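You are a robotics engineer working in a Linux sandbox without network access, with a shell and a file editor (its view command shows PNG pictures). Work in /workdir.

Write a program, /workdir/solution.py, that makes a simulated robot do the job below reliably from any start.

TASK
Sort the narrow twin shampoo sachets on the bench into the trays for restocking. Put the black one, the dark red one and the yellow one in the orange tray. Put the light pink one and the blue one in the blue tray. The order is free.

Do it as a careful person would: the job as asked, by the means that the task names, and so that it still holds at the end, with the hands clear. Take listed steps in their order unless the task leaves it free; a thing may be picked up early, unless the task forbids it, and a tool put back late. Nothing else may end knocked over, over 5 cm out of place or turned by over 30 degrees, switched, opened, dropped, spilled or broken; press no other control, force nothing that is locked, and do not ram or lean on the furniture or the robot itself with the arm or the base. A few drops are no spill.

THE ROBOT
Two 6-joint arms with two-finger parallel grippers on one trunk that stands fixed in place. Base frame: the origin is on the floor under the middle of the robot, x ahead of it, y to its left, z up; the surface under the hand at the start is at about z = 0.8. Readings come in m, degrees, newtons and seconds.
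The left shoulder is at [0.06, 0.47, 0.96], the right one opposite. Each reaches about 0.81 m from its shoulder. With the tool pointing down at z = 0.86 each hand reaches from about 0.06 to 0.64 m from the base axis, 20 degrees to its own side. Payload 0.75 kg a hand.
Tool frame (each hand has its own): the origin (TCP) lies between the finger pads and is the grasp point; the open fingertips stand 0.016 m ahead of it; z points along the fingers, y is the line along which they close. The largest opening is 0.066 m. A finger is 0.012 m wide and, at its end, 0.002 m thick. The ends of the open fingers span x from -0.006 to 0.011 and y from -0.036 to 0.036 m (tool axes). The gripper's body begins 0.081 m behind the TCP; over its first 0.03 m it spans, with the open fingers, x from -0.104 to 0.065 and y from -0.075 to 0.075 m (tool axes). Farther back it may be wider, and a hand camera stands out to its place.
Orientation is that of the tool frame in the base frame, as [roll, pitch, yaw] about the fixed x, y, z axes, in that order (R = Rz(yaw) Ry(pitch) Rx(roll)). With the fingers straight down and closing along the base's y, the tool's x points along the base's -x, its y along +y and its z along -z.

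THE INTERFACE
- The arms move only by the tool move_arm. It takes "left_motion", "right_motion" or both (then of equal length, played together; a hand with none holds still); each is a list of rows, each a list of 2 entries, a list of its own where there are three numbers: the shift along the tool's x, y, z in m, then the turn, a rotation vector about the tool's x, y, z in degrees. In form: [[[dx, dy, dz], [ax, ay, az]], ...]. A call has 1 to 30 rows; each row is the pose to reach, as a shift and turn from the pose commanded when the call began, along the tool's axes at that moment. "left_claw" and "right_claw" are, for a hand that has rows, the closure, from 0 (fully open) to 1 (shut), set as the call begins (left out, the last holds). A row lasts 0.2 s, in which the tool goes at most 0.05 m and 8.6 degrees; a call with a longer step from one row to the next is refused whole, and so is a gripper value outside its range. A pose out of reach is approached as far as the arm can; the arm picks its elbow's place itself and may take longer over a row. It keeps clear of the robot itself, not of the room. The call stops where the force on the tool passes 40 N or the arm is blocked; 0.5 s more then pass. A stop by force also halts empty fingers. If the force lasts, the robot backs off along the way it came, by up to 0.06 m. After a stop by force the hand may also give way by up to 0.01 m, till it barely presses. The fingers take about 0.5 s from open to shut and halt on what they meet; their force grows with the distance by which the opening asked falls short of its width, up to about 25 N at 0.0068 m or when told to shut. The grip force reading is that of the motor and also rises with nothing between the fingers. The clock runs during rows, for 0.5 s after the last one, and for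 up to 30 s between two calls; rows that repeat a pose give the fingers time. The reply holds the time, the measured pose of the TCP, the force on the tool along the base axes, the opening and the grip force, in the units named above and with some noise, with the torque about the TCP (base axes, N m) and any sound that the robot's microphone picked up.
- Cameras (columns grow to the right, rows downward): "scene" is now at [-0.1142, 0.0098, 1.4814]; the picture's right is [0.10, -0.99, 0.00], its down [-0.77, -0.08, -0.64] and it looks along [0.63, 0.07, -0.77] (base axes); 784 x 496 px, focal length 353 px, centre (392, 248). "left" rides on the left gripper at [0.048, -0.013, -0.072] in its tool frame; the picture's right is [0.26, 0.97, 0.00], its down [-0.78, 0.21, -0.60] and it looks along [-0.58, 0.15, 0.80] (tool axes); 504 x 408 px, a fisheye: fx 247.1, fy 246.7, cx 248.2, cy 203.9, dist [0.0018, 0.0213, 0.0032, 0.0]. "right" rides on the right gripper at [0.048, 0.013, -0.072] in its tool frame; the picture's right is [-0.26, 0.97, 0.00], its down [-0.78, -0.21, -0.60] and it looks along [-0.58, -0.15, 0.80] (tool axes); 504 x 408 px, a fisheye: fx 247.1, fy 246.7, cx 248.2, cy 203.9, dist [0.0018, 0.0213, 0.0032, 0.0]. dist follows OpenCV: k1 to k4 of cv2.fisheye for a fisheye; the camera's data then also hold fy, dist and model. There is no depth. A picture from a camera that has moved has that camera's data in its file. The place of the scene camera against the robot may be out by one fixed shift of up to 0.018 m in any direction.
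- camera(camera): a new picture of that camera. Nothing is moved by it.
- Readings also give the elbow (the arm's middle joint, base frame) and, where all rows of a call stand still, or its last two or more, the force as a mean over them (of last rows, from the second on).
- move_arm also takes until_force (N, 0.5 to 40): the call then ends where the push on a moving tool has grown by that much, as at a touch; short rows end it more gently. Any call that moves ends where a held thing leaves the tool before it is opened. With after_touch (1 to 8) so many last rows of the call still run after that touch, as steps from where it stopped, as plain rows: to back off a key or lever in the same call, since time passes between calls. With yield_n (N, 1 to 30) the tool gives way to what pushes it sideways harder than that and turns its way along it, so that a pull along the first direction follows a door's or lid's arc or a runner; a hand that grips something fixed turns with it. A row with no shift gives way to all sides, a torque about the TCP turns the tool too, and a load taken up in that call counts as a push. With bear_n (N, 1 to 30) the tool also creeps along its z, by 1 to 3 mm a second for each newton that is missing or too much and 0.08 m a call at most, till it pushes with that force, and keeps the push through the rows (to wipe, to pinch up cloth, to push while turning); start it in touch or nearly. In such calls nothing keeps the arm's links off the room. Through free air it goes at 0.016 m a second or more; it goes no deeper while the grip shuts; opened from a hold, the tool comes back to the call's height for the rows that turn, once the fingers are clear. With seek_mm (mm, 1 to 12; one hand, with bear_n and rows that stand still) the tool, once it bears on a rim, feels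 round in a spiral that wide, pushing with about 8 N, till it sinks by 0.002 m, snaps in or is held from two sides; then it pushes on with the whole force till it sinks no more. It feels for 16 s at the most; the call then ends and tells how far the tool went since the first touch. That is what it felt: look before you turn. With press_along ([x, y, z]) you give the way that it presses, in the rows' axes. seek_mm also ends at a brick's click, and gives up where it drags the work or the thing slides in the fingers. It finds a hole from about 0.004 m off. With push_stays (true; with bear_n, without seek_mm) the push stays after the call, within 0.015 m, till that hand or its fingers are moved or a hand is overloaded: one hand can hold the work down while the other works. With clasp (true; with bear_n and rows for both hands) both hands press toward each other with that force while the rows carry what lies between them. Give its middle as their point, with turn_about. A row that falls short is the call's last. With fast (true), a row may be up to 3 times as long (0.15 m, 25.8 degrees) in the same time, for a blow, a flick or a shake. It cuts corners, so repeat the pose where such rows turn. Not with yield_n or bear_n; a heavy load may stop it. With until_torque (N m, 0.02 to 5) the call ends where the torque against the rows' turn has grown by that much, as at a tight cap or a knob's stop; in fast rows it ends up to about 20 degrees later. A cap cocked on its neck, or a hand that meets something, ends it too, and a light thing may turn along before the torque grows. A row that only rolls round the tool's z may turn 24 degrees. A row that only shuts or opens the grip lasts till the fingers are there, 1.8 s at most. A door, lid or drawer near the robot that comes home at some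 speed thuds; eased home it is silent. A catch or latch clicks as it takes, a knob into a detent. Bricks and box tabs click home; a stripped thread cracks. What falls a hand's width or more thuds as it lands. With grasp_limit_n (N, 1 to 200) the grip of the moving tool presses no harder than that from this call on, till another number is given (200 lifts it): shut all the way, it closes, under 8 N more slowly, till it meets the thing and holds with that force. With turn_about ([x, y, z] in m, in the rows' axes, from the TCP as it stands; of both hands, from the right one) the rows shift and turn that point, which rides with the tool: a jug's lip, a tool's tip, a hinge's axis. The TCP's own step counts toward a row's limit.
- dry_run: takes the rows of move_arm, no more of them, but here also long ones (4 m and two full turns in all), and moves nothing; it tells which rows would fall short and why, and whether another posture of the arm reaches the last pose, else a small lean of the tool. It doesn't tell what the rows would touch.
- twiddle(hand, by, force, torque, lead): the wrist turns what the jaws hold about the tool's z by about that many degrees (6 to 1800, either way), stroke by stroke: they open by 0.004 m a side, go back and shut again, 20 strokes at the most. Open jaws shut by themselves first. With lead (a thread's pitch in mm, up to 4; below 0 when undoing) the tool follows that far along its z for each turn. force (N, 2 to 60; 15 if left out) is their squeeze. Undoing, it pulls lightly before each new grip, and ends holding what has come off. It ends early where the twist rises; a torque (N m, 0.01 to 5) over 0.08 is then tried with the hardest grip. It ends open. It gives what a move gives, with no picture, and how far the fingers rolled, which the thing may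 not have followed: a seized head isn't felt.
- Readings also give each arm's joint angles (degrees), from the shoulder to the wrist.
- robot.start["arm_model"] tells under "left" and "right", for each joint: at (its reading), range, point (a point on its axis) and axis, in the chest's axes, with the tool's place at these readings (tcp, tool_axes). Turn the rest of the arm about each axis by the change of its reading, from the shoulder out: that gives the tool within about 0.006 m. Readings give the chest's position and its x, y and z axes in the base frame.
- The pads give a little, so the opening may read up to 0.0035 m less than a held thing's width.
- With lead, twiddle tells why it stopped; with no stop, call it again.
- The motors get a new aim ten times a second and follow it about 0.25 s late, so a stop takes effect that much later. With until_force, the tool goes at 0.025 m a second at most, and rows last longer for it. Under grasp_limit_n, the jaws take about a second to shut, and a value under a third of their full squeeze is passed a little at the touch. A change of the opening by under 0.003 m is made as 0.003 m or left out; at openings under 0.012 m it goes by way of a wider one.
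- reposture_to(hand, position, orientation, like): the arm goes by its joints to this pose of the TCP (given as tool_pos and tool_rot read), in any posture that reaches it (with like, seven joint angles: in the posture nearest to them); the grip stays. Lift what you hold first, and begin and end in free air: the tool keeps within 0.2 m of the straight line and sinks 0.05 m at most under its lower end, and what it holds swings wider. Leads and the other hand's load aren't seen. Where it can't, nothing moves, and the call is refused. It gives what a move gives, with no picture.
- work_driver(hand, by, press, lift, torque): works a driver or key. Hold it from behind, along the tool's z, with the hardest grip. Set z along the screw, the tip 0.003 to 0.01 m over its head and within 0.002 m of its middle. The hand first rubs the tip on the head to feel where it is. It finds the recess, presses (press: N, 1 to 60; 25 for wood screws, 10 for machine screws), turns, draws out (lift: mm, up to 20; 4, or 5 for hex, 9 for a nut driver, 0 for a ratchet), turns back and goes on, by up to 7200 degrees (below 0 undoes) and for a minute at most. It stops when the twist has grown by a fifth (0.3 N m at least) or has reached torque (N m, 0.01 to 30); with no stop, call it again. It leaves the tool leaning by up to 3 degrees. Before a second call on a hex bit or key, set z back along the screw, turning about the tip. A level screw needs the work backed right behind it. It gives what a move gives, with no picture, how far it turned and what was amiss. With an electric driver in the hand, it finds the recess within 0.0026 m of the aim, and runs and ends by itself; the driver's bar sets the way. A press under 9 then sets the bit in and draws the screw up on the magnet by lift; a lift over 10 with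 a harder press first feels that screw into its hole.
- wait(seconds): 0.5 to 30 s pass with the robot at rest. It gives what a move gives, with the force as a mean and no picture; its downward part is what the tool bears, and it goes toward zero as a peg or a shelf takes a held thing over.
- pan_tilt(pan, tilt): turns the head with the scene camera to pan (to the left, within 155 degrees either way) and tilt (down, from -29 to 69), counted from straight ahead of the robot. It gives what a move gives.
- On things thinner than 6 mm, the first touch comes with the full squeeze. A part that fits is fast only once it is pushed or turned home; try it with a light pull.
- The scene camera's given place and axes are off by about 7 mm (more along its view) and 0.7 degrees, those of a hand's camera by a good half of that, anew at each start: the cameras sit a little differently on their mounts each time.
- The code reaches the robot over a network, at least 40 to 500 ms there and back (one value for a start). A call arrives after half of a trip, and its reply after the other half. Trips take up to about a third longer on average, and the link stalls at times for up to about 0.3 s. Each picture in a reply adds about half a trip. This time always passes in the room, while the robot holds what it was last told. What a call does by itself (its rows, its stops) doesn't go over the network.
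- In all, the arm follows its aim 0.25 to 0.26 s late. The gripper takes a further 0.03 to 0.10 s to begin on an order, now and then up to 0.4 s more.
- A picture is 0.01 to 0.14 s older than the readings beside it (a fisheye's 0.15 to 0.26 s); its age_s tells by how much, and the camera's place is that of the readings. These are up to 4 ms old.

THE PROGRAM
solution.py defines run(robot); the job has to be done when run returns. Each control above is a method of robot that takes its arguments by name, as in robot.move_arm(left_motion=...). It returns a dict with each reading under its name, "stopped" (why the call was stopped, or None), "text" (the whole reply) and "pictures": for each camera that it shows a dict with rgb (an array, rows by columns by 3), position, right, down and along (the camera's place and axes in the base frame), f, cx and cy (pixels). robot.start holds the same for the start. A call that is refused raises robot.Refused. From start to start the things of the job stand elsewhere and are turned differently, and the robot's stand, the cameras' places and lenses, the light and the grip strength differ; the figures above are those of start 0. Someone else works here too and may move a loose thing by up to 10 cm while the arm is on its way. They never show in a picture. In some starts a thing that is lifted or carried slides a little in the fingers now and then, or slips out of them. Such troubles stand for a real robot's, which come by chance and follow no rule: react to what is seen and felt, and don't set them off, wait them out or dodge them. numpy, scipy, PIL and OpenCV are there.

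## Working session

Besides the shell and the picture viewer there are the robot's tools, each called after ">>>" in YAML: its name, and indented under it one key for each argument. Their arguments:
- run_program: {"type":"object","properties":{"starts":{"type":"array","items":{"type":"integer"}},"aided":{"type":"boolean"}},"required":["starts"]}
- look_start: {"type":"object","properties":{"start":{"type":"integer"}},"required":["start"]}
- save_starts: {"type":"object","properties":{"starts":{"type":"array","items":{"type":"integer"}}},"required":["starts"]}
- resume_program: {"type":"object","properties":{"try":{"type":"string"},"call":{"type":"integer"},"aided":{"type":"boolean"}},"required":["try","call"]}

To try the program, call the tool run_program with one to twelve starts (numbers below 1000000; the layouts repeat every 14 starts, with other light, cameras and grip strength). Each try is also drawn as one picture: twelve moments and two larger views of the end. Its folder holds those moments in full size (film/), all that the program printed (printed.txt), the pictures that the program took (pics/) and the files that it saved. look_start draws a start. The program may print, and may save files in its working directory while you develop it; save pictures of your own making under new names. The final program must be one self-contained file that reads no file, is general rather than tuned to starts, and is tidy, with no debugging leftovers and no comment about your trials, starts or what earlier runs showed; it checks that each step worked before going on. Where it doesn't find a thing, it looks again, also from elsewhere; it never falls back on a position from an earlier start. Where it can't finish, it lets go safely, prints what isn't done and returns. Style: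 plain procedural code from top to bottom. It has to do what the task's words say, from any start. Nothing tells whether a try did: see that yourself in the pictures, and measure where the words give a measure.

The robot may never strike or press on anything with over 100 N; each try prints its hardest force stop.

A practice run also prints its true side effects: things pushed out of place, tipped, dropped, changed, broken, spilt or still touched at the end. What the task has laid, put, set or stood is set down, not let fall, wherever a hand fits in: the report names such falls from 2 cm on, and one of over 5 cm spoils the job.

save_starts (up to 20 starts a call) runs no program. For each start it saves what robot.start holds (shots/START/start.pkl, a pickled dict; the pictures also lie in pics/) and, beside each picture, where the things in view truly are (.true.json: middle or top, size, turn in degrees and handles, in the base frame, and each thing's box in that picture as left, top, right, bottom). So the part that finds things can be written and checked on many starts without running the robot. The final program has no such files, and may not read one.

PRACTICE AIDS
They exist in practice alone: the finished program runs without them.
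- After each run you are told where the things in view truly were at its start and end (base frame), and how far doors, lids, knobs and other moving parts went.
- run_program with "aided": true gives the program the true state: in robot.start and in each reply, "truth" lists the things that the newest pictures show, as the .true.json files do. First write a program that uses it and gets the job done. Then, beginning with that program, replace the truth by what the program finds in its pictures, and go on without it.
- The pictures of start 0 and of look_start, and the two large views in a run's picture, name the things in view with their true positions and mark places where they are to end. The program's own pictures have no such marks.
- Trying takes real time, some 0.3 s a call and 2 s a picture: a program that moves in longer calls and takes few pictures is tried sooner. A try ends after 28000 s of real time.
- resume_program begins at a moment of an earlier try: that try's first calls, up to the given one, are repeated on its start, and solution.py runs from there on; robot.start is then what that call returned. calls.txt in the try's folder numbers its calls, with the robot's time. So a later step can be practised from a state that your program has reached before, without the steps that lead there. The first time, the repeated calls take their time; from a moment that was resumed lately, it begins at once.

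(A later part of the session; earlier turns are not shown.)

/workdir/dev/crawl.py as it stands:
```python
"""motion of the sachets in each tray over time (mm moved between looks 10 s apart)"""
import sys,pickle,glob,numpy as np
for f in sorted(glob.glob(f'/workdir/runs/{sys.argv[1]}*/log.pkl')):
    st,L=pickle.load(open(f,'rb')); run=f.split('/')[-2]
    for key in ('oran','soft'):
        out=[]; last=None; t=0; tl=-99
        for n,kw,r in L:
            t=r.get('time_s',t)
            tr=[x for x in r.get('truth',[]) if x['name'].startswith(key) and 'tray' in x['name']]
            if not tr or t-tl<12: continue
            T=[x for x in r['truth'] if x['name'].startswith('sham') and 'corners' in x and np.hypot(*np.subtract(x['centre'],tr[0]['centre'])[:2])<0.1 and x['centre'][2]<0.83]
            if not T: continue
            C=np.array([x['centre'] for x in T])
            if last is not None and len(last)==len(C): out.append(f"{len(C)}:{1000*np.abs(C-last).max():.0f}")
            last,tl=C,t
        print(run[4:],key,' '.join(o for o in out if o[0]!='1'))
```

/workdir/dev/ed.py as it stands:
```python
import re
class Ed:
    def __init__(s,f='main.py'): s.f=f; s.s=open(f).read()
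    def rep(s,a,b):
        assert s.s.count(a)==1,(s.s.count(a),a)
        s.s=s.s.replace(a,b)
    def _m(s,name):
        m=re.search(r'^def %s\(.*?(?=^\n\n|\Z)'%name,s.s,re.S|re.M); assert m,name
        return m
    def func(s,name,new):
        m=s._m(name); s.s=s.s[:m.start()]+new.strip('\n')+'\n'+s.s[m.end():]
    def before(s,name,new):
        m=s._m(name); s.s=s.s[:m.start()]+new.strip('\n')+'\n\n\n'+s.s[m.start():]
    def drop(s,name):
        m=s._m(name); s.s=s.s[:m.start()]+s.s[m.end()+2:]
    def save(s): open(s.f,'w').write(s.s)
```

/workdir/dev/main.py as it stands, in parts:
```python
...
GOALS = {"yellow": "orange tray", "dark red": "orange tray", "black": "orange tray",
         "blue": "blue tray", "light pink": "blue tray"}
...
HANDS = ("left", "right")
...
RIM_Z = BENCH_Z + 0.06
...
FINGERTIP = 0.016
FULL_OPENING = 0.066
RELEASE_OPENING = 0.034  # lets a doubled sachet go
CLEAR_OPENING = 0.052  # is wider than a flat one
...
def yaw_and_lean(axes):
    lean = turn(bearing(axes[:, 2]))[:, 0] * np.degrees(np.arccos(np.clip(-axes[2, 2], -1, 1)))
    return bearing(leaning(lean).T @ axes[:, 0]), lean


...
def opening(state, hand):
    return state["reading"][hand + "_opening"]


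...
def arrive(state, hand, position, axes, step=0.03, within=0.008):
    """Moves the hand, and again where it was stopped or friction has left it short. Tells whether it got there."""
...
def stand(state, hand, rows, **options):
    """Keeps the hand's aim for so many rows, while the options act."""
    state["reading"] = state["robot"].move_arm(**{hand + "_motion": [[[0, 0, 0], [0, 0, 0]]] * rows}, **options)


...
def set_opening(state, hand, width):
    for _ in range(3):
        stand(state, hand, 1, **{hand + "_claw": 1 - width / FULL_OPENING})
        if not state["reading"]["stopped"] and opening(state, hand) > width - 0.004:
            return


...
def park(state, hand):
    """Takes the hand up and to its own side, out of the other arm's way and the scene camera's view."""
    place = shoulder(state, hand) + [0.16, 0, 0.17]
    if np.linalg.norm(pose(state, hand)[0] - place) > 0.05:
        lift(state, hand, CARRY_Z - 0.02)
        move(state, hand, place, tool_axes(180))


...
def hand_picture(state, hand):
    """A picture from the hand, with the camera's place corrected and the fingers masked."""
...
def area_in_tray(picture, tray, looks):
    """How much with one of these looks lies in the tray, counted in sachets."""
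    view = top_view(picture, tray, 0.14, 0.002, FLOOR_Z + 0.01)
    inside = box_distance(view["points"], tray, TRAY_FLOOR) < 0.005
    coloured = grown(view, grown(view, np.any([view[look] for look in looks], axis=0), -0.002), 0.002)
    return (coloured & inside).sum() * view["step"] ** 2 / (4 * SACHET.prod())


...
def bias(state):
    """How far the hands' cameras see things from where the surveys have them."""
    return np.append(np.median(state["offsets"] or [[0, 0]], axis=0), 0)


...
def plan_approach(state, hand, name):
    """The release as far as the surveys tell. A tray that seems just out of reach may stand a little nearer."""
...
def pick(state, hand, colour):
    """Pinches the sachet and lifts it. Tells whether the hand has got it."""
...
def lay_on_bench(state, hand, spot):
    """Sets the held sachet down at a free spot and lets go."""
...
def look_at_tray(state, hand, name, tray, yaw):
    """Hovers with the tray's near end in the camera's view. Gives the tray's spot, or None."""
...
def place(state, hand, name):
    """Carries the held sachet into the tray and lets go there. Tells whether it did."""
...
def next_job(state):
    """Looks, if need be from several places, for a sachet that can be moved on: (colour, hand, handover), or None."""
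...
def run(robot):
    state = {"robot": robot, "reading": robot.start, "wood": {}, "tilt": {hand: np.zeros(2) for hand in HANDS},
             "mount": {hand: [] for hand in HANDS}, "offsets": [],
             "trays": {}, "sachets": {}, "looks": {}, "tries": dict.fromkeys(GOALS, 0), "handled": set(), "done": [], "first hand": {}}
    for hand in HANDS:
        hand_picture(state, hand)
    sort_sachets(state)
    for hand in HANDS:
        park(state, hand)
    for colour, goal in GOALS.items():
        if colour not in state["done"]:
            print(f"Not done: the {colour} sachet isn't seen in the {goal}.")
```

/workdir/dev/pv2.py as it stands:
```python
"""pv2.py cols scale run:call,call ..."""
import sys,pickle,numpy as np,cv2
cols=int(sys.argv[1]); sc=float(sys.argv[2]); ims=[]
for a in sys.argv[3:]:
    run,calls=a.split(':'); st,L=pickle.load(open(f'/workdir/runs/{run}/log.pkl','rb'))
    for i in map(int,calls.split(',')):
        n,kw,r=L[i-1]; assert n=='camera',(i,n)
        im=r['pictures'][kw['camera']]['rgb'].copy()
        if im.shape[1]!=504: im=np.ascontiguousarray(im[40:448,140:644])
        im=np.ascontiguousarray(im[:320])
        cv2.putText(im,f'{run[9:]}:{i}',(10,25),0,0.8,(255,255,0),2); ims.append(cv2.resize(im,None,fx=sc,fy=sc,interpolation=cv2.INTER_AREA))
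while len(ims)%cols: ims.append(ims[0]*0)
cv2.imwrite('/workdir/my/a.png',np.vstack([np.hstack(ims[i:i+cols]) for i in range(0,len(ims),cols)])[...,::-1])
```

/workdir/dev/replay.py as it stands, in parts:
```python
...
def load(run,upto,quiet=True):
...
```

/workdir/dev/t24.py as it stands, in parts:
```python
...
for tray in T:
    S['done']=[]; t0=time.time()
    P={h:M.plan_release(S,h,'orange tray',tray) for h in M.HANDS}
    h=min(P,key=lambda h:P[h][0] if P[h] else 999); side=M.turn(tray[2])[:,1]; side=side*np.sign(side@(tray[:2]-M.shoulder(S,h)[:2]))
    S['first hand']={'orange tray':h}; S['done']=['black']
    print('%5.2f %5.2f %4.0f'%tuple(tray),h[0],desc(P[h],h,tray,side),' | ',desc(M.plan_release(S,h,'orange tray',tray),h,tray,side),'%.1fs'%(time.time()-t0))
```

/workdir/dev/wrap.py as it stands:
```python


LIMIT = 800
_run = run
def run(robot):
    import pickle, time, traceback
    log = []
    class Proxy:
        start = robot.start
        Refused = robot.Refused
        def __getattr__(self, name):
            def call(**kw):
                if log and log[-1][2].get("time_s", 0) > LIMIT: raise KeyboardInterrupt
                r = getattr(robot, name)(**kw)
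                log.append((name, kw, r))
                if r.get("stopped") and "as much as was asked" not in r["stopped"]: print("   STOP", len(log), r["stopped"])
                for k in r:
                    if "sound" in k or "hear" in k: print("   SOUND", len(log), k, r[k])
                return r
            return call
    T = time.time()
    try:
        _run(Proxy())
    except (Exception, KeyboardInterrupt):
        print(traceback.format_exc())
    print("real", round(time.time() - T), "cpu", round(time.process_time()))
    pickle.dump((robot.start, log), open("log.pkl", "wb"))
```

```bash
cd /workdir/dev; cat flat.py; python flat.py 010 011 012 016 2>&1 | cut -c1-200 | tail -70
```

```text
import pickle,sys,glob,numpy as np
def sach(r): return [t for t in r.get('truth',[]) if t['name'].startswith('sham')]
def shape(t):
    if 'corners' not in t: return 'fresh'
    c=np.array(t['corners']); s=np.sort(np.linalg.norm(c-np.roll(c,1,0),axis=1))*1000
    return f"{s[0]:.0f}/{s[1]:.0f}x{s[2]:.0f}/{s[3]:.0f} top {1000*(t['top_z']-0.8):.0f}"
if __name__=='__main__':
  for f in sorted(sum([glob.glob(f'../runs/{a}*/log.pkl') for a in sys.argv[1:]],[])):
    st,L=pickle.load(open(f,'rb')); print(f); last=st
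    for i,(n,kw,r) in enumerate(L):
        if n=='camera': continue
        for h in('left','right'):
            if last[h+'_opening']<0.016 and r[h+'_opening']>0.04 and sach(last):
                p=np.array(last[h+'_tool_pos']); S=sach(last)
                k=int(np.argmin([np.linalg.norm(np.array(t['centre'])-p) for t in S]))
                later=[sach(x[2]) for x in L[i+3:i+25] if len(sach(x[2]))==len(S)]
                if not later: continue
                mv=sum(np.linalg.norm(np.subtract(a[k]['centre'],b[k]['centre'])) for a,b in zip(later,later[1:]))
                print(f"  {i+1} {h[0]} op {last[h+'_opening']} k{k} held {shape(S[k])} z {1000*(S[k]['centre'][2]-.8):.0f} -> {shape(later[-1][k])} z {1000*(later[-1][k]['centre'][2]-.8):.0f} jump {1000*np.linalg.norm(np.subtract(S[k]['centre'][:2],later[0][k]['centre'][:2])):.0f} moves {1000*mv:.0f}")
        last=r
  105 l op 0.0037 k0 held 17/30x131/131 top 21 z 11 -> 47/48x131/133 top 10 z 4 jump 1 moves 0
  135 l op 0.0093 k1 held 43/44x136/140 top 26 z 12 -> 40/44x136/139 top 62 z 45 jump 1 moves 611
  162 l op 0.0071 k1 held 43/45x137/137 top 21 z 9 -> 41/42x137/138 top 142 z 131 jump 0 moves 507
  191 l op 0.0053 k1 held 43/43x137/138 top 21 z 11 -> 40/42x132/140 top 62 z 45 jump 2 moves 617
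  218 l op 0.0034 k1 held 31/42x137/139 top 26 z 9 -> 48/48x143/143 top 13 z 5 jump 12 moves 0
  249 r op 0.009 k2 held 48/48x131/132 top 39 z 12 -> 48/48x131/132 top 39 z 12 jump 0 moves 0
  281 l op 0.0099 k3 held 39/41x137/139 top 25 z 10 -> 39/40x135/141 top 56 z 40 jump 1 moves 348
  307 l op 0.0068 k3 held 39/39x135/142 top 28 z 11 -> 33/33x131/143 top 23 z 10 jump 0 moves 376
  332 l op 0.0056 k3 held 33/33x131/143 top 23 z 10 -> 43/43x142/143 top 14 z 5 jump 4 moves 379
  356 l op 0.0028 k3 held 38/39x134/139 top 25 z 12 -> 43/43x142/143 top 14 z 5 jump 5 moves 0
  385 l op 0.0099 k4 held 28/29x130/130 top 25 z 10 -> 26/28x130/131 top 63 z 47 jump 1 moves 723
  411 l op 0.0068 k4 held 25/29x129/132 top 27 z 13 -> 48/48x133/133 top 14 z 5 jump 1 moves 768
  435 l op 0.0047 k4 held 22/29x129/132 top 32 z 14 -> 26/27x127/132 top 65 z 43 jump 2 moves 727
../runs/012_start13/log.pkl
  31 r op 0.0045 k0 held 23/26x132/132 top 50 z 31 -> 48/49x132/133 top 13 z 8 jump 7 moves 0
  71 l op 0.0042 k4 held 24/25x123/133 top 59 z 30 -> 47/48x131/132 top 19 z 10 jump 12 moves 0
  107 l op 0.0036 k3 held 12/19x141/143 top 48 z 30 -> 42/43x142/142 top 23 z 14 jump 4 moves 0
  143 r op 0.0045 k2 held 40/40x127/127 top 62 z 37 -> 48/48x132/132 top 21 z 14 jump 1 moves 0
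  181 l op 0.0045 k1 held 24/47x130/143 top 60 z 46 -> 27/33x140/144 top 25 z 14 jump 23 moves 53
../runs/012_start16/log.pkl
  32 l op 0.0043 k4 held 31/33x129/131 top 61 z 31 -> 48/48x132/132 top 18 z 9 jump 3 moves 0
  68 l op 0.0043 k1 held 18/27x141/142 top 57 z 42 -> 33/35x142/143 top 17 z 11 jump 21 moves 0
  107 r op 0.004 k0 held 48/49x133/133 top 15 z 9 -> 48/49x133/133 top 15 z 9 jump 0 moves 0
  143 r op 0.0045 k2 held 28/40x128/132 top 76 z 43 -> 44/48x132/132 top 22 z 13 jump 13 moves 0
  180 l op 0.0042 k3 held 16/22x141/144 top 67 z 35 -> 13/45x103/127 top 33 z 16 jump 16 moves 256
../runs/012_start18/log.pkl
  35 r op 0.0043 k2 held 25/43x127/132 top 43 z 24 -> 47/48x131/133 top 16 z 9 jump 8 moves 0
  74 r op 0.0043 k0 held 23/32x117/128 top 64 z 40 -> 48/49x132/133 top 19 z 11 jump 14 moves 0
  108 l op 0.0041 k4 held 19/34x123/133 top 44 z 29 -> 47/48x132/133 top 19 z 9 jump 5 moves 0
  142 l op 0.0043 k3 held 24/43x138/142 top 64 z 32 -> 42/44x142/142 top 23 z 14 jump 9 moves 0
  179 l op 0.0035 k1 held 25/36x126/139 top 67 z 46 -> 47/48x143/143 top 27 z 15 jump 7 moves 0
../runs/012_start20/log.pkl
  33 l op 0.0039 k4 held 27/39x129/130 top 62 z 31 -> 48/48x132/132 top 19 z 10 jump 4 moves 0
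  67 l op 0.0037 k1 held 28/37x133/141 top 77 z 45 -> 48/48x142/142 top 24 z 14 jump 15 moves 0
  101 l op 0.0041 k3 held 15/23x136/144 top 83 z 49 -> 7/11x139/140 top 61 z 20 jump 3 moves 203
  137 r op 0.0044 k2 held 7/46x129/131 top 90 z 44 -> 45/47x132/132 top 17 z 9 jump 4 moves 0
  170 r op 0.0039 k0 held 41/46x124/125 top 67 z 36 -> 44/48x129/131 top 24 z 15 jump 26 moves 2
../runs/012_start21/log.pkl
  43 r op 0.0046 k2 held 21/21x131/132 top 38 z 25 -> 48/48x133/133 top 13 z 8 jump 8 moves 0
  77 r op 0.0046 k0 held 37/38x116/130 top 42 z 28 -> 46/47x131/132 top 19 z 12 jump 3 moves 0
  111 r op 0.0037 k3 held 25/43x138/140 top 37 z 22 -> 43/43x142/143 top 18 z 9 jump 3 moves 0
  144 r op 0.0043 k1 held 14/32x140/141 top 70 z 33 -> 34/40x142/143 top 25 z 16 jump 6 moves 0
  177 l op 0.0036 k4 held 24/26x129/130 top 25 z 10 -> 48/48x131/133 top 15 z 5 jump 2 moves 14
  211 r op 0.0037 k1 held 34/41x141/143 top 25 z 15 -> 35/43x140/143 top 25 z 15 jump 0 moves 0
  248 r op 0.0042 k4 held 19/26x132/133 top 53 z 36 -> 4/8x126/130 top 74 z 24 jump 23 moves 117
../runs/012_start22/log.pkl
  33 r op 0.0046 k0 held 36/37x124/131 top 47 z 24 -> 48/48x132/132 top 14 z 9 jump 11 moves 0
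  65 r op 0.0036 k2 held 28/42x124/130 top 63 z 43 -> 47/48x132/132 top 17 z 11 jump 11 moves 0
  101 l op 0.0043 k1 held 6/36x142/144 top 74 z 35 -> 48/49x142/143 top 15 z 9 jump 10 moves 0
  136 l op 0.004 k3 held 42/44x136/138 top 57 z 35 -> 42/43x142/142 top 20 z 13 jump 6 moves 0
  168 l op 0.0043 k4 held 19/49x127/129 top 70 z 42 -> 19/43x87/109 top 29 z 15 jump 20 moves 155
../runs/012_start23/log.pkl
  35 l op 0.0044 k4 held 18/19x129/133 top 37 z 21 -> 47/47x132/132 top 18 z 9 jump 7 moves 0
  73 l op 0.0042 k1 held 22/48x134/142 top 50 z 24 -> 48/48x143/143 top 22 z 15 jump 8 moves 0
  107 l op 0.0042 k3 held 26/44x135/136 top 53 z 36 -> 6/20x138/140 top 31 z 15 jump 17 moves 162
  142 r op 0.0044 k0 held 34/47x125/130 top 57 z 41 -> 47/48x132/133 top 15 z 9 jump 6 moves 0
  176 r op 0.0044 k2 held 14/25x132/132 top 62 z 46 -> 47/47x132/133 top 20 z 13 jump 26 moves 0
../runs/012_start25/log.pkl
  31 l op 0.0041 k1 held 18/31x141/143 top 46 z 27 -> 48/48x143/143 top 13 z 8 jump 4 moves 0
  65 l op 0.0044 k4 held 37/49x114/130 top 59 z 31 -> 48/49x132/133 top 25 z 14 jump 2 moves 0
  99 l op 0.0044 k3 held 35/37x138/139 top 72 z 36 -> 43/43x142/142 top 30 z 18 jump 7 moves 0
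  132 r op 0.0039 k2 held 24/27x126/131 top 63 z 40 -> 48/48x132/132 top 16 z 9 jump 16 moves 0
  168 r op 0.0048 k0 held 14/24x127/130 top 71 z 42 -> 34/42x132/133 top 23 z 12 jump 24 moves 0
../runs/016_start13/log.pkl
../runs/016_start16/log.pkl
  215 r op 0.0043 k3 held 18/41x139/140 top 29 z 13 -> 18/18x142/145 top 179 z 125 jump 8 moves 125
../runs/016_start18/log.pkl
../runs/016_start20/log.pkl
../runs/016_start21/log.pkl
../runs/016_start22/log.pkl
```

```bash
cd /workdir/dev; python flat.py 010 2>&1 | cut -c1-140; python crawl.py 010; grep -il "does not stay\|side effects" -r /workdir/runs/*/printed.txt | head
```

```text
../runs/010_start12/log.pkl
  33 r op 0.002 k0 held 44/50x58/96 top 22 z 8 -> 48/49x132/132 top 11 z 5 jump 18 moves 0
  66 r op 0.002 k2 held 28/41x107/109 top 46 z 26 -> 46/47x131/132 top 16 z 9 jump 18 moves 0
  101 l op 0.002 k3 held 44/49x95/100 top 43 z 24 -> 43/43x141/142 top 15 z 9 jump 2 moves 0
  139 l op 0.0018 k4 held 21/34x108/115 top 72 z 35 -> 42/46x131/131 top 26 z 15 jump 8 moves 0
  171 l op 0.002 k1 held 33/50x125/140 top 66 z 44 -> 48/49x142/143 top 27 z 18 jump 7 moves 0
  205 r op 0.002 k0 held 33/41x118/124 top 53 z 32 -> 47/48x131/132 top 20 z 12 jump 7 moves 0
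../runs/010_start13/log.pkl
  38 r op 0.0021 k0 held 49/57x65/78 top 39 z 20 -> 30/48x91/96 top 19 z 11 jump 4 moves 0
  77 r op 0.0018 k2 held 21/49x105/119 top 45 z 26 -> 24/47x126/131 top 31 z 18 jump 6 moves 0
  110 l op 0.0018 k4 held 44/45x87/90 top 66 z 35 -> 47/47x131/132 top 14 z 8 jump 9 moves 0
  145 l op 0.0018 k3 held 25/43x106/139 top 43 z 26 -> 43/43x139/141 top 20 z 12 jump 11 moves 0
  181 l op 0.0021 k1 held 1/50x92/111 top 63 z 37 -> 41/43x58/60 top 47 z 18 jump 10 moves 68
../runs/010_start17/log.pkl
  35 l op 0.0019 k4 held 27/37x97/127 top 42 z 28 -> 48/48x132/132 top 19 z 10 jump 7 moves 0
  73 r op 0.002 k0 held 37/42x100/119 top 39 z 25 -> 46/48x131/132 top 17 z 9 jump 1 moves 0
  113 r op 0.002 k2 held 10/49x98/123 top 53 z 34 -> 39/41x130/133 top 46 z 22 jump 6 moves 0
  151 l op 0.0019 k1 held 19/43x134/142 top 48 z 33 -> 46/48x141/143 top 22 z 12 jump 21 moves 3
  174 l op 0.0 k3 held 43/43x143/143 top 8 z 3 -> 16/44x135/140 top 119 z 105 jump 37 moves 362
  201 l op 0.0019 k3 held 21/43x139/142 top 76 z 37 -> 37/42x141/143 top 33 z 17 jump 13 moves 1
../runs/010_start18/log.pkl
  33 r op 0.0019 k2 held 33/43x121/133 top 43 z 24 -> 47/48x132/133 top 15 z 9 jump 5 moves 0
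  68 r op 0.0019 k0 held 14/48x106/116 top 81 z 38 -> 47/49x131/132 top 23 z 14 jump 7 moves 0
  110 l op 0.0019 k4 held 31/48x102/103 top 34 z 14 -> 47/48x132/132 top 14 z 5 jump 27 moves 0
../runs/010_start19/log.pkl
  32 r op 0.0019 k2 held 34/49x106/132 top 70 z 28 -> 48/48x133/133 top 15 z 8 jump 22 moves 0
  67 r op 0.0019 k0 held 20/45x81/101 top 43 z 23 -> 26/39x93/128 top 27 z 13 jump 1 moves 0
  104 l op 0.0019 k4 held 31/39x90/102 top 47 z 30 -> 48/48x132/133 top 15 z 9 jump 26 moves 0
  137 l op 0.0019 k3 held 25/38x125/132 top 71 z 39 -> 43/43x141/142 top 25 z 14 jump 5 moves 0
  172 l op 0.0019 k1 held 35/46x110/125 top 56 z 36 -> 46/48x137/142 top 28 z 18 jump 5 moves 0
../runs/010_start22/log.pkl
  35 r op 0.002 k0 held 34/42x107/124 top 55 z 25 -> 48/49x131/132 top 15 z 9 jump 9 moves 0
  71 r op 0.0017 k2 held 17/29x99/120 top 47 z 32 -> 20/30x110/128 top 32 z 19 jump 4 moves 0
  109 l op 0.002 k1 held 36/48x66/90 top 79 z 34 -> 32/48x80/81 top 18 z 9 jump 20 moves 0
  140 l op 0.002 k3 held 31/42x118/132 top 22 z 9 -> 42/42x141/141 top 11 z 5 jump 3 moves 0
  189 l op 0.002 k4 held 3/43x100/123 top 30 z 16 -> 48/49x132/132 top 11 z 5 jump 2 moves 0
  217 l op 0.002 k3 held 12/43x126/129 top 85 z 35 -> 41/43x141/141 top 35 z 16 jump 10 moves 0
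  250 l op 0.002 k4 held 4/15x119/119 top 91 z 44 -> 8/20x118/127 top 38 z 20 jump 36 moves 51
../runs/010_start23/log.pkl
  43 l op 0.0018 k4 held 27/34x125/131 top 33 z 15 -> 27/27x133/134 top 12 z 5 jump 6 moves 0
  72 l op 0.002 k1 held 21/48x125/143 top 47 z 23 -> 32/49x143/144 top 15 z 9 jump 2 moves 0
  106 l op 0.002 k3 held 31/44x105/110 top 57 z 26 -> 43/43x140/141 top 21 z 13 jump 18 moves 0
  144 r op 0.002 k0 held 6/48x107/121 top 63 z 33 -> 42/48x132/133 top 16 z 10 jump 30 moves 0
  178 r op 0.002 k2 held 21/37x129/130 top 67 z 36 -> 48/49x132/132 top 20 z 11 jump 15 moves 0
../runs/010_start24/log.pkl
  31 l op 0.0019 k4 held 42/44x117/118 top 48 z 27 -> 47/48x131/132 top 17 z 9 jump 4 moves 0
  64 l op 0.0019 k1 held 40/41x123/124 top 36 z 18 -> 48/48x143/143 top 14 z 6 jump 4 moves 0
  92 l op 0.0019 k3 held 26/32x107/120 top 68 z 36 -> 42/43x140/143 top 28 z 16 jump 8 moves 0
  130 r op 0.0019 k2 held 43/46x126/132 top 39 z 24 -> 48/48x132/132 top 15 z 9 jump 3 moves 0
  164 r op 0.0019 k0 held 14/30x120/126 top 60 z 36 -> 32/47x131/134 top 28 z 16 jump 14 moves 0
  195 l op 0.0019 k1 held 46/62x69/73 top 60 z 32 -> 40/47x96/123 top 49 z 28 jump 7 moves 0
start12 oran 2:4 2:0 2:0 2:1 3:0 3:0 3:0 3:0
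start12 soft 
start13 oran 2:0 2:0 2:0
start13 soft 2:1 2:0 2:0 2:0 2:0 2:0 2:0 2:0 2:0 2:0 2:0 2:0 2:0
start17 oran 2:0 2:0 2:0 2:0 2:0 3:0 3:0
start17 soft 2:4 2:0 2:0 2:0 2:0 2:0 2:0 2:0 2:0 2:0 2:0 2:0
start18 oran 
start18 soft 2:1 2:0 2:0 2:0 2:0 2:0
start19 oran 2:0 2:0 2:0 3:0
start19 soft 2:0 2:0 2:0 2:0 2:0 2:0 2:0 2:0 2:0 2:0 2:0 2:0 2:0 2:0
start22 oran 2:0 2:0
start22 soft 2:0 2:0 2:0 2:0 2:0 2:0 2:0 2:0 2:0 2:0 2:0 2:0 2:0 2:0 2:0 2:0 2:0 2:0 2:0
start23 oran 2:0 2:0 2:0 2:0 2:0 2:0 2:0 2:0 2:0 2:0 2:0 2:0 2:0 2:0 2:0 2:0 2:0 2:0 2:0 2:0 2:0 2:0 2:0 2:0 2:0 2:0 2:0 2:0 2:0 2:0 2:0 2:0 2:0 2:0 2:0 2:0 2:0 2:0 2:0
start23 soft 2:0 2:0 2:0 2:0 2:0 2:0 2:0 2:0 2:0 2:0 2:0 2:0 2:0 2:0 2:0 2:0 2:0 2:0 2:0 2:0 2:0 2:0 2:0 2:0 2:0 2:0 2:0 2:0 2:0 2:0
start24 oran 2:0 2:0 2:0 2:0 2:0 2:0 2:0 2:0 2:0 2:0 2:0
start24 soft 2:0 2:0 2:0
```

```bash
cd /workdir/dev; python pv2.py 3 0.9 016_start20:175,188,201 016_start13:158,196 016_start18:205 016_start22:239 016_start16:292 016_start21:197 2>&1 | tail -1 || true; python - <<'EOF'
import pickle
for run in ['016_start18','016_start21']:
    st,L=pickle.load(open(f'/workdir/runs/{run}/log.pkl','rb'))
    print(run,[(i+1,kw['camera'][0]) for i,(n,kw,r) in enumerate(L) if n=='camera' and i>180])
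EOF
```

```text
016_start18 [(182, 'l'), (189, 'l'), (191, 'l'), (205, 'l'), (208, 's')]
016_start21 [(183, 'l'), (197, 'l'), (200, 's')]
```

View /workdir/my/a.png

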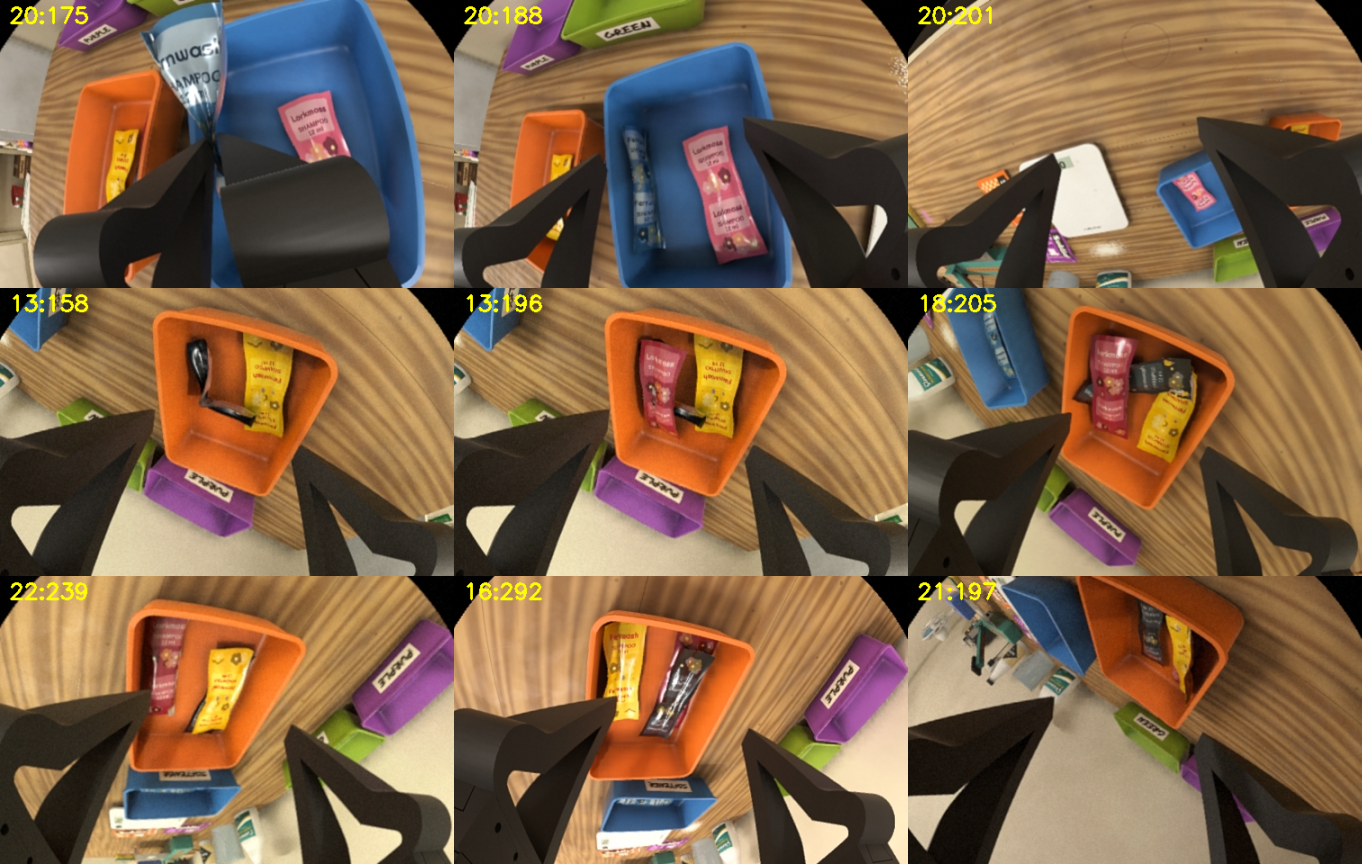

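```bash
cd /workdir/dev; cp main.py main_v5.py; cat > /tmp/ed5.py <<'EOF'
from ed import Ed
e=Ed()
e.rep("LANE = 0.032  #","LANE = 0.028  #")
e.rep("PINCH_OPENING = 0.004  #","PINCH_OPENING = 0.0032  #")
e.drop('holds')
e.before('park','''
def holds(state, hand):
    """Whether a sachet is between the fingers. Where they hardly feel one, they shut to find out."""
    if opening(state, hand) < 0.02 and state["reading"][hand + "_finger_force"] < 0.5:
        stand(state, hand, 1, **{hand + "_claw": 1})
        print("    shut", opening(state, hand), state["reading"][hand + "_finger_force"])
    return 0.001 < opening(state, hand) < 0.02
''')
e.rep('''            total = cost + 600 * (position[2] - floor - FINGERTIP) + 0.03 * abs(roll) + 1500 * max(0, 0.007 - room)
''','''            total = (cost + 600 * (position[2] - floor - FINGERTIP) + 2000 * max(0, position[2] - RIM_Z)
                     + 0.03 * abs(roll) + 1500 * max(0, 0.007 - room))
''')
e.rep('''        down = np.linalg.norm(miss) < 0.015
        if down:
            set_opening(state, hand, RELEASE_OPENING)
            stand(state, hand, 2)
            arrive(state, hand, position + [0, 0, 0.022], axes, 0.01)
            set_opening(state, hand, CLEAR_OPENING)
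        arrive(state, hand, above, above_axes)
        if down:
            return True
    return False
''','''        if np.linalg.norm(miss) < 0.015 and holds(state, hand):
            set_opening(state, hand, RELEASE_OPENING)
            stand(state, hand, 2)
            off_wall = np.append(0.3 * (tray[:2] - position[:2]), 0)
            arrive(state, hand, position + off_wall + [0, 0, 0.022], axes, 0.01)
            set_opening(state, hand, CLEAR_OPENING)
            arrive(state, hand, above + off_wall, above_axes)
            return True
        arrive(state, hand, above, above_axes)
    return False
''')
e.func('lies_in_tray','''
def shows_in_tray(state, hand, name, looks):
    """Looks with the empty hand whether a sachet with one of these looks lies in the tray."""
    plan = plan_approach(state, hand, name)
    if plan is None:
        return False
    set_opening(state, hand, FULL_OPENING)
    tray = look_at_tray(state, hand, name, state["trays"][name] + bias(state), yaw_and_lean(plan[2])[0])
    if tray is None:
        return False
    print("  in tray", {look: round(float(area_in_tray(state["picture"], tray, [look])), 2) for look in [*GOALS, "back"]})
    return area_in_tray(state["picture"], tray, looks) > 0.2


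def deliver(state, hand, colour):
    """Takes the held sachet to its tray, and notes whether it was let go and is seen there."""
    name = GOALS[colour]
    let_go = place(state, hand, name)
    if holds(state, hand):
        return
    seen = shows_in_tray(state, hand, name, [colour, "back"] if let_go else [colour])
    if let_go or seen:
        state["done"][colour] = seen
        state["first hand"].setdefault(name, hand)


def empty_hand(state, hand):
    """Lays back what the hand still holds, and opens it."""
    if holds(state, hand):
        lay_on_bench(state, hand, state["origin"])
    if opening(state, hand) < FULL_OPENING - 0.002:
        set_opening(state, hand, FULL_OPENING)
''')
e.rep('''    done, bare = state["done"], on_bench & ~state.get("clutter", np.False_)
    moved = [colour for colour in GOALS if colour in state["handled"] and colour not in done]
''','''    done, bare = state["done"], on_bench & ~state.get("clutter", np.False_)
    moved = [colour for colour in GOALS if colour in state["handled"] and not done.get(colour)]
''')
e.rep('''            + [(colour, [colour], bare) for colour in done]
''','''            + [(colour, [colour], bare) for colour in done if done[colour]]
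''')
e.rep('''    state["done"] = [colour for colour in state["done"] if colour not in found]
''','''    state["done"] = {colour: seen for colour, seen in state["done"].items() if colour not in found}
''')
e.rep('''        if len(state["done"]) == len(GOALS):
''','''        if all(state["done"].get(colour) for colour in GOALS):
''')
e.func('sort_sachets','''
def sort_sachets(state):
    while (job := next_job(state)) is not None:
        colour, hand, handover = job
        state["tries"][colour] += 1
        print(job, state["reading"]["time_s"])
        try:
            got_it = pick(state, hand, colour)
            if got_it and handover is None:
                deliver(state, hand, colour)
            elif got_it:
                lay_on_bench(state, hand, handover + bias(state))
        except state["robot"].Refused as refusal:
            print(f"A call for the {colour} sachet was refused: {refusal}")
        empty_hand(state, hand)
''')
e.func('run','''
def run(robot):
    state = {"robot": robot, "reading": robot.start,
             "wood": {},  # the bench's colour in each camera
             "tilt": {hand: np.zeros(2) for hand in HANDS}, "mount": {hand: [] for hand in HANDS}, "offsets": [],
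             "trays": {}, "sachets": {}, "looks": {},  # as last surveyed
             "tries": dict.fromkeys(GOALS, 0), "handled": set(),
             "done": {},  # for each sachet that has gone into its tray, whether it was seen there
             "first hand": {}}  # the hand that laid the first sachet in each tray
    try:
        for hand in HANDS:
            hand_picture(state, hand)
        sort_sachets(state)
        for hand in HANDS:
            park(state, hand)
    except robot.Refused as refusal:
        print(f"Stopped, since a call was refused: {refusal}")
    for colour, name in GOALS.items():
        if colour not in state["done"]:
            print(f"Not done: the {colour} sachet isn't seen in the {name}.")
        elif not state["done"][colour]:
            print(f"The {colour} sachet was laid in the {name} and is nowhere else, but it shows poorly there.")
''')
e.save()
EOF
PYTHONPATH=. python /tmp/ed5.py; sed -i 's/"done": \[\]/"done": {}/' t8.py; sed -i "s/S\['done'\]=\[\]/S['done']={}/; s/S\['done'\]=\['black'\]/S['done']={'black':True}/" t24.py; python t24.py | cut -c1-175 | head -26; grep -n 'done' main.py; cat main.py wrap.py > ../solution.py
```

```text
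 0.60  0.17   97 l c   8 z 0.833 u   8 v -20 lean  -3/  4 sk   0 roll  -54 room  7  |  c   6 z 0.841 u  -0 v  28 lean -10/ 14 sk   0 roll  -56 room 18 0.3s
 0.61  0.17  -73 l c   8 z 0.833 u -16 v -20 lean  -4/  4 sk   0 roll  -44 room  7  |  c   6 z 0.841 u   0 v  28 lean -12/ 13 sk   0 roll  -46 room 16 0.3s
 0.60  0.11   90 l c  18 z 0.845 u  16 v -20 lean  -7/ 10 sk   0 roll  -57 room  6  |  c   9 z 0.843 u   0 v  28 lean -14/ 22 sk   0 roll  -58 room 14 0.6s
 0.65  0.17   15 l c  20 z 0.851 u  -8 v -20 lean -13/ 11 sk  -0 roll   41 room  7  |  c   8 z 0.843 u   0 v  28 lean -21/ 19 sk  -0 roll   43 room 12 0.6s
 0.59  0.04 -161 l c  24 z 0.857 u   8 v -20 lean -11/ 17 sk   0 roll   58 room  7  |  c  11 z 0.844 u  16 v  28 lean -16/ 27 sk   0 roll   60 room  7 1.4s
 0.62  0.15 -150 l c  18 z 0.845 u  16 v -20 lean  -6/ 10 sk   0 roll   60 room  6  |  c   9 z 0.843 u  -0 v  28 lean -13/ 23 sk   0 roll   61 room 15 0.5s
 0.62  0.12  176 l c  16 z 0.845 u   8 v -20 lean -15/  7 sk   0 roll   27 room  7  |  c   6 z 0.841 u   0 v  28 lean -22/ 12 sk   0 roll   30 room 14 0.4s
 0.56 -0.11  165 r c   8 z 0.833 u   8 v -20 lean  -3/  4 sk   0 roll  -50 room  7  |  c   6 z 0.841 u  -0 v  28 lean -10/ 13 sk   0 roll  -53 room 17 0.6s
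 0.59  0.06  -83 l c  22 z 0.856 u -16 v -24 lean -12/ 12 sk   0 roll  -45 room  7  |  c   9 z 0.843 u  -0 v  28 lean -21/ 23 sk   0 roll  -47 room  7 1.2s
 0.53  0.08  -90 l c   6 z 0.831 u -16 v -24 lean  -0/  0 sk   0 roll  -50 room  7  |  c   5 z 0.840 u   0 v  28 lean  -9/ 11 sk   0 roll  -52 room 15 0.7s
 0.64  0.18 -116 l c  19 z 0.845 u  -0 v -20 lean  -0/ 13 sk   0 roll  -89 room  5  |  c   9 z 0.843 u   0 v  28 lean  -0/ 26 sk   0 roll  -89 room 18 0.5s
 0.57  0.16   -7 l c   4 z 0.833 u -16 v -28 lean   0/ -6 sk   0 roll   25 room 10  |  c   3 z 0.838 u   0 v  28 lean  -8/  4 sk   0 roll   27 room  9 0.2s
 0.58 -0.05    3 r c  20 z 0.850 u -16 v -20 lean -14/ 10 sk  -0 roll  -36 room  7  |  c   8 z 0.842 u  -0 v  28 lean -23/ 18 sk  -0 roll  -38 room 11 1.2s
 0.48 -0.08  -85 r c   3 z 0.833 u  -0 v -28 lean   0/ -6 sk   0 roll   53 room 10  |  c   3 z 0.838 u   0 v  28 lean  -3/  4 sk   0 roll   54 room  9 0.5s
 0.66 -0.13  171 r c  24 z 0.856 u  16 v -20 lean -18/ 14 sk   0 roll  -38 room  7  |  c  11 z 0.843 u  16 v  28 lean -24/ 21 sk   0 roll  -41 room  6 0.7s
 0.53 -0.04 -170 r c  12 z 0.838 u  16 v -20 lean  -8/  5 sk   0 roll  -32 room  8  |  c   6 z 0.841 u   0 v  28 lean -17/ 12 sk   0 roll  -35 room 14 0.8s
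 0.66 -0.20   48 r c  14 z 0.839 u -16 v -20 lean -13/  5 sk   0 roll   22 room  6  |  c   6 z 0.841 u   0 v  28 lean -22/ 10 sk   0 roll   26 room 12 0.4s
 0.58 -0.08   21 r c   7 z 0.833 u -16 v -24 lean -13/ -3 sk   0 roll  -17 room  8  |  c   5 z 0.840 u  -0 v  28 lean -21/  7 sk   0 roll  -18 room  8 0.6s
 0.66 -0.08   14 r c  19 z 0.834 u -16 v -20 lean -31/  4 sk   0 roll  -24 room  1  |  c  18 z 0.841 u -16 v  28 lean  35/ 14 sk   0 roll  158 room  9 1.1s
 0.60 -0.35   -7 r c   2 z 0.833 u   0 v -28 lean   0/ -6 sk   0 roll  -21 room 10  |  c   2 z 0.838 u  -0 v  28 lean   0/  6 sk   0 roll  -19 room 12 0.2s
 0.63 -0.18 -177 r c  10 z 0.833 u  16 v -20 lean  -9/  4 sk   0 roll  -23 room  6  |  c   5 z 0.840 u   0 v  28 lean -17/  9 sk   0 roll  -27 room 11 0.3s
 0.67 -0.17   91 r c  26 z 0.857 u -16 v -20 lean  -9/ 19 sk  -0 roll   65 room  7  |  c  13 z 0.844 u  -8 v  24 lean -13/ 30 sk  -0 roll   66 room  8 0.9s
 0.59 -0.07  -14 r c  21 z 0.851 u -16 v -20 lean -10/ 12 sk   0 roll  -51 room  8  |  c   9 z 0.843 u   0 v  28 lean -18/ 23 sk   0 roll  -53 room 10 1.2s
 0.61 -0.07  -96 r c  25 z 0.857 u  16 v -20 lean -15/ 16 sk  -0 roll   48 room  7  |  c  13 z 0.844 u  16 v  24 lean -20/ 24 sk  -0 roll   50 room  8 1.2s
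 0.64  0.00    0 l c  61 z 0.859 u -16 v -20 lean -27/ 25 sk  10 roll   49 room -2  |  c  76 z 0.859 u -16 v   8 lean  35/ 30 sk   0 roll -140 room  7 2.6s
 0.64  0.00   40 r c  47 z 0.847 u -16 v -20 lean -43/ -0 sk   0 roll   -1 room  6  |  c  46 z 0.847 u -16 v  20 lean -44/  2 sk   0 roll    3 room  5 3.3s
601:    done, bare = state["done"], on_bench & ~state.get("clutter", np.False_)
602:    moved = [colour for colour in GOALS if colour in state["handled"] and not done.get(colour)]
603:    looks = {colour: [colour] + [name for name in done if name == LOOK_ALIKE.get(colour)] for colour in GOALS}
606:            + [(colour, [colour], bare) for colour in done if done[colour]]
633:    state["done"] = {colour: seen for colour, seen in state["done"].items() if colour not in found}
713:    count = sum(GOALS[colour] == name for colour in state["done"])
951:        state["done"][colour] = seen
974:        if all(state["done"].get(colour) for colour in GOALS):
1001:             "done": {},  # for each sachet that has gone into its tray, whether it was seen there
1012:        if colour not in state["done"]:
1013:            print(f"Not done: the {colour} sachet isn't seen in the {name}.")
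1014:        elif not state["done"][colour]:
```

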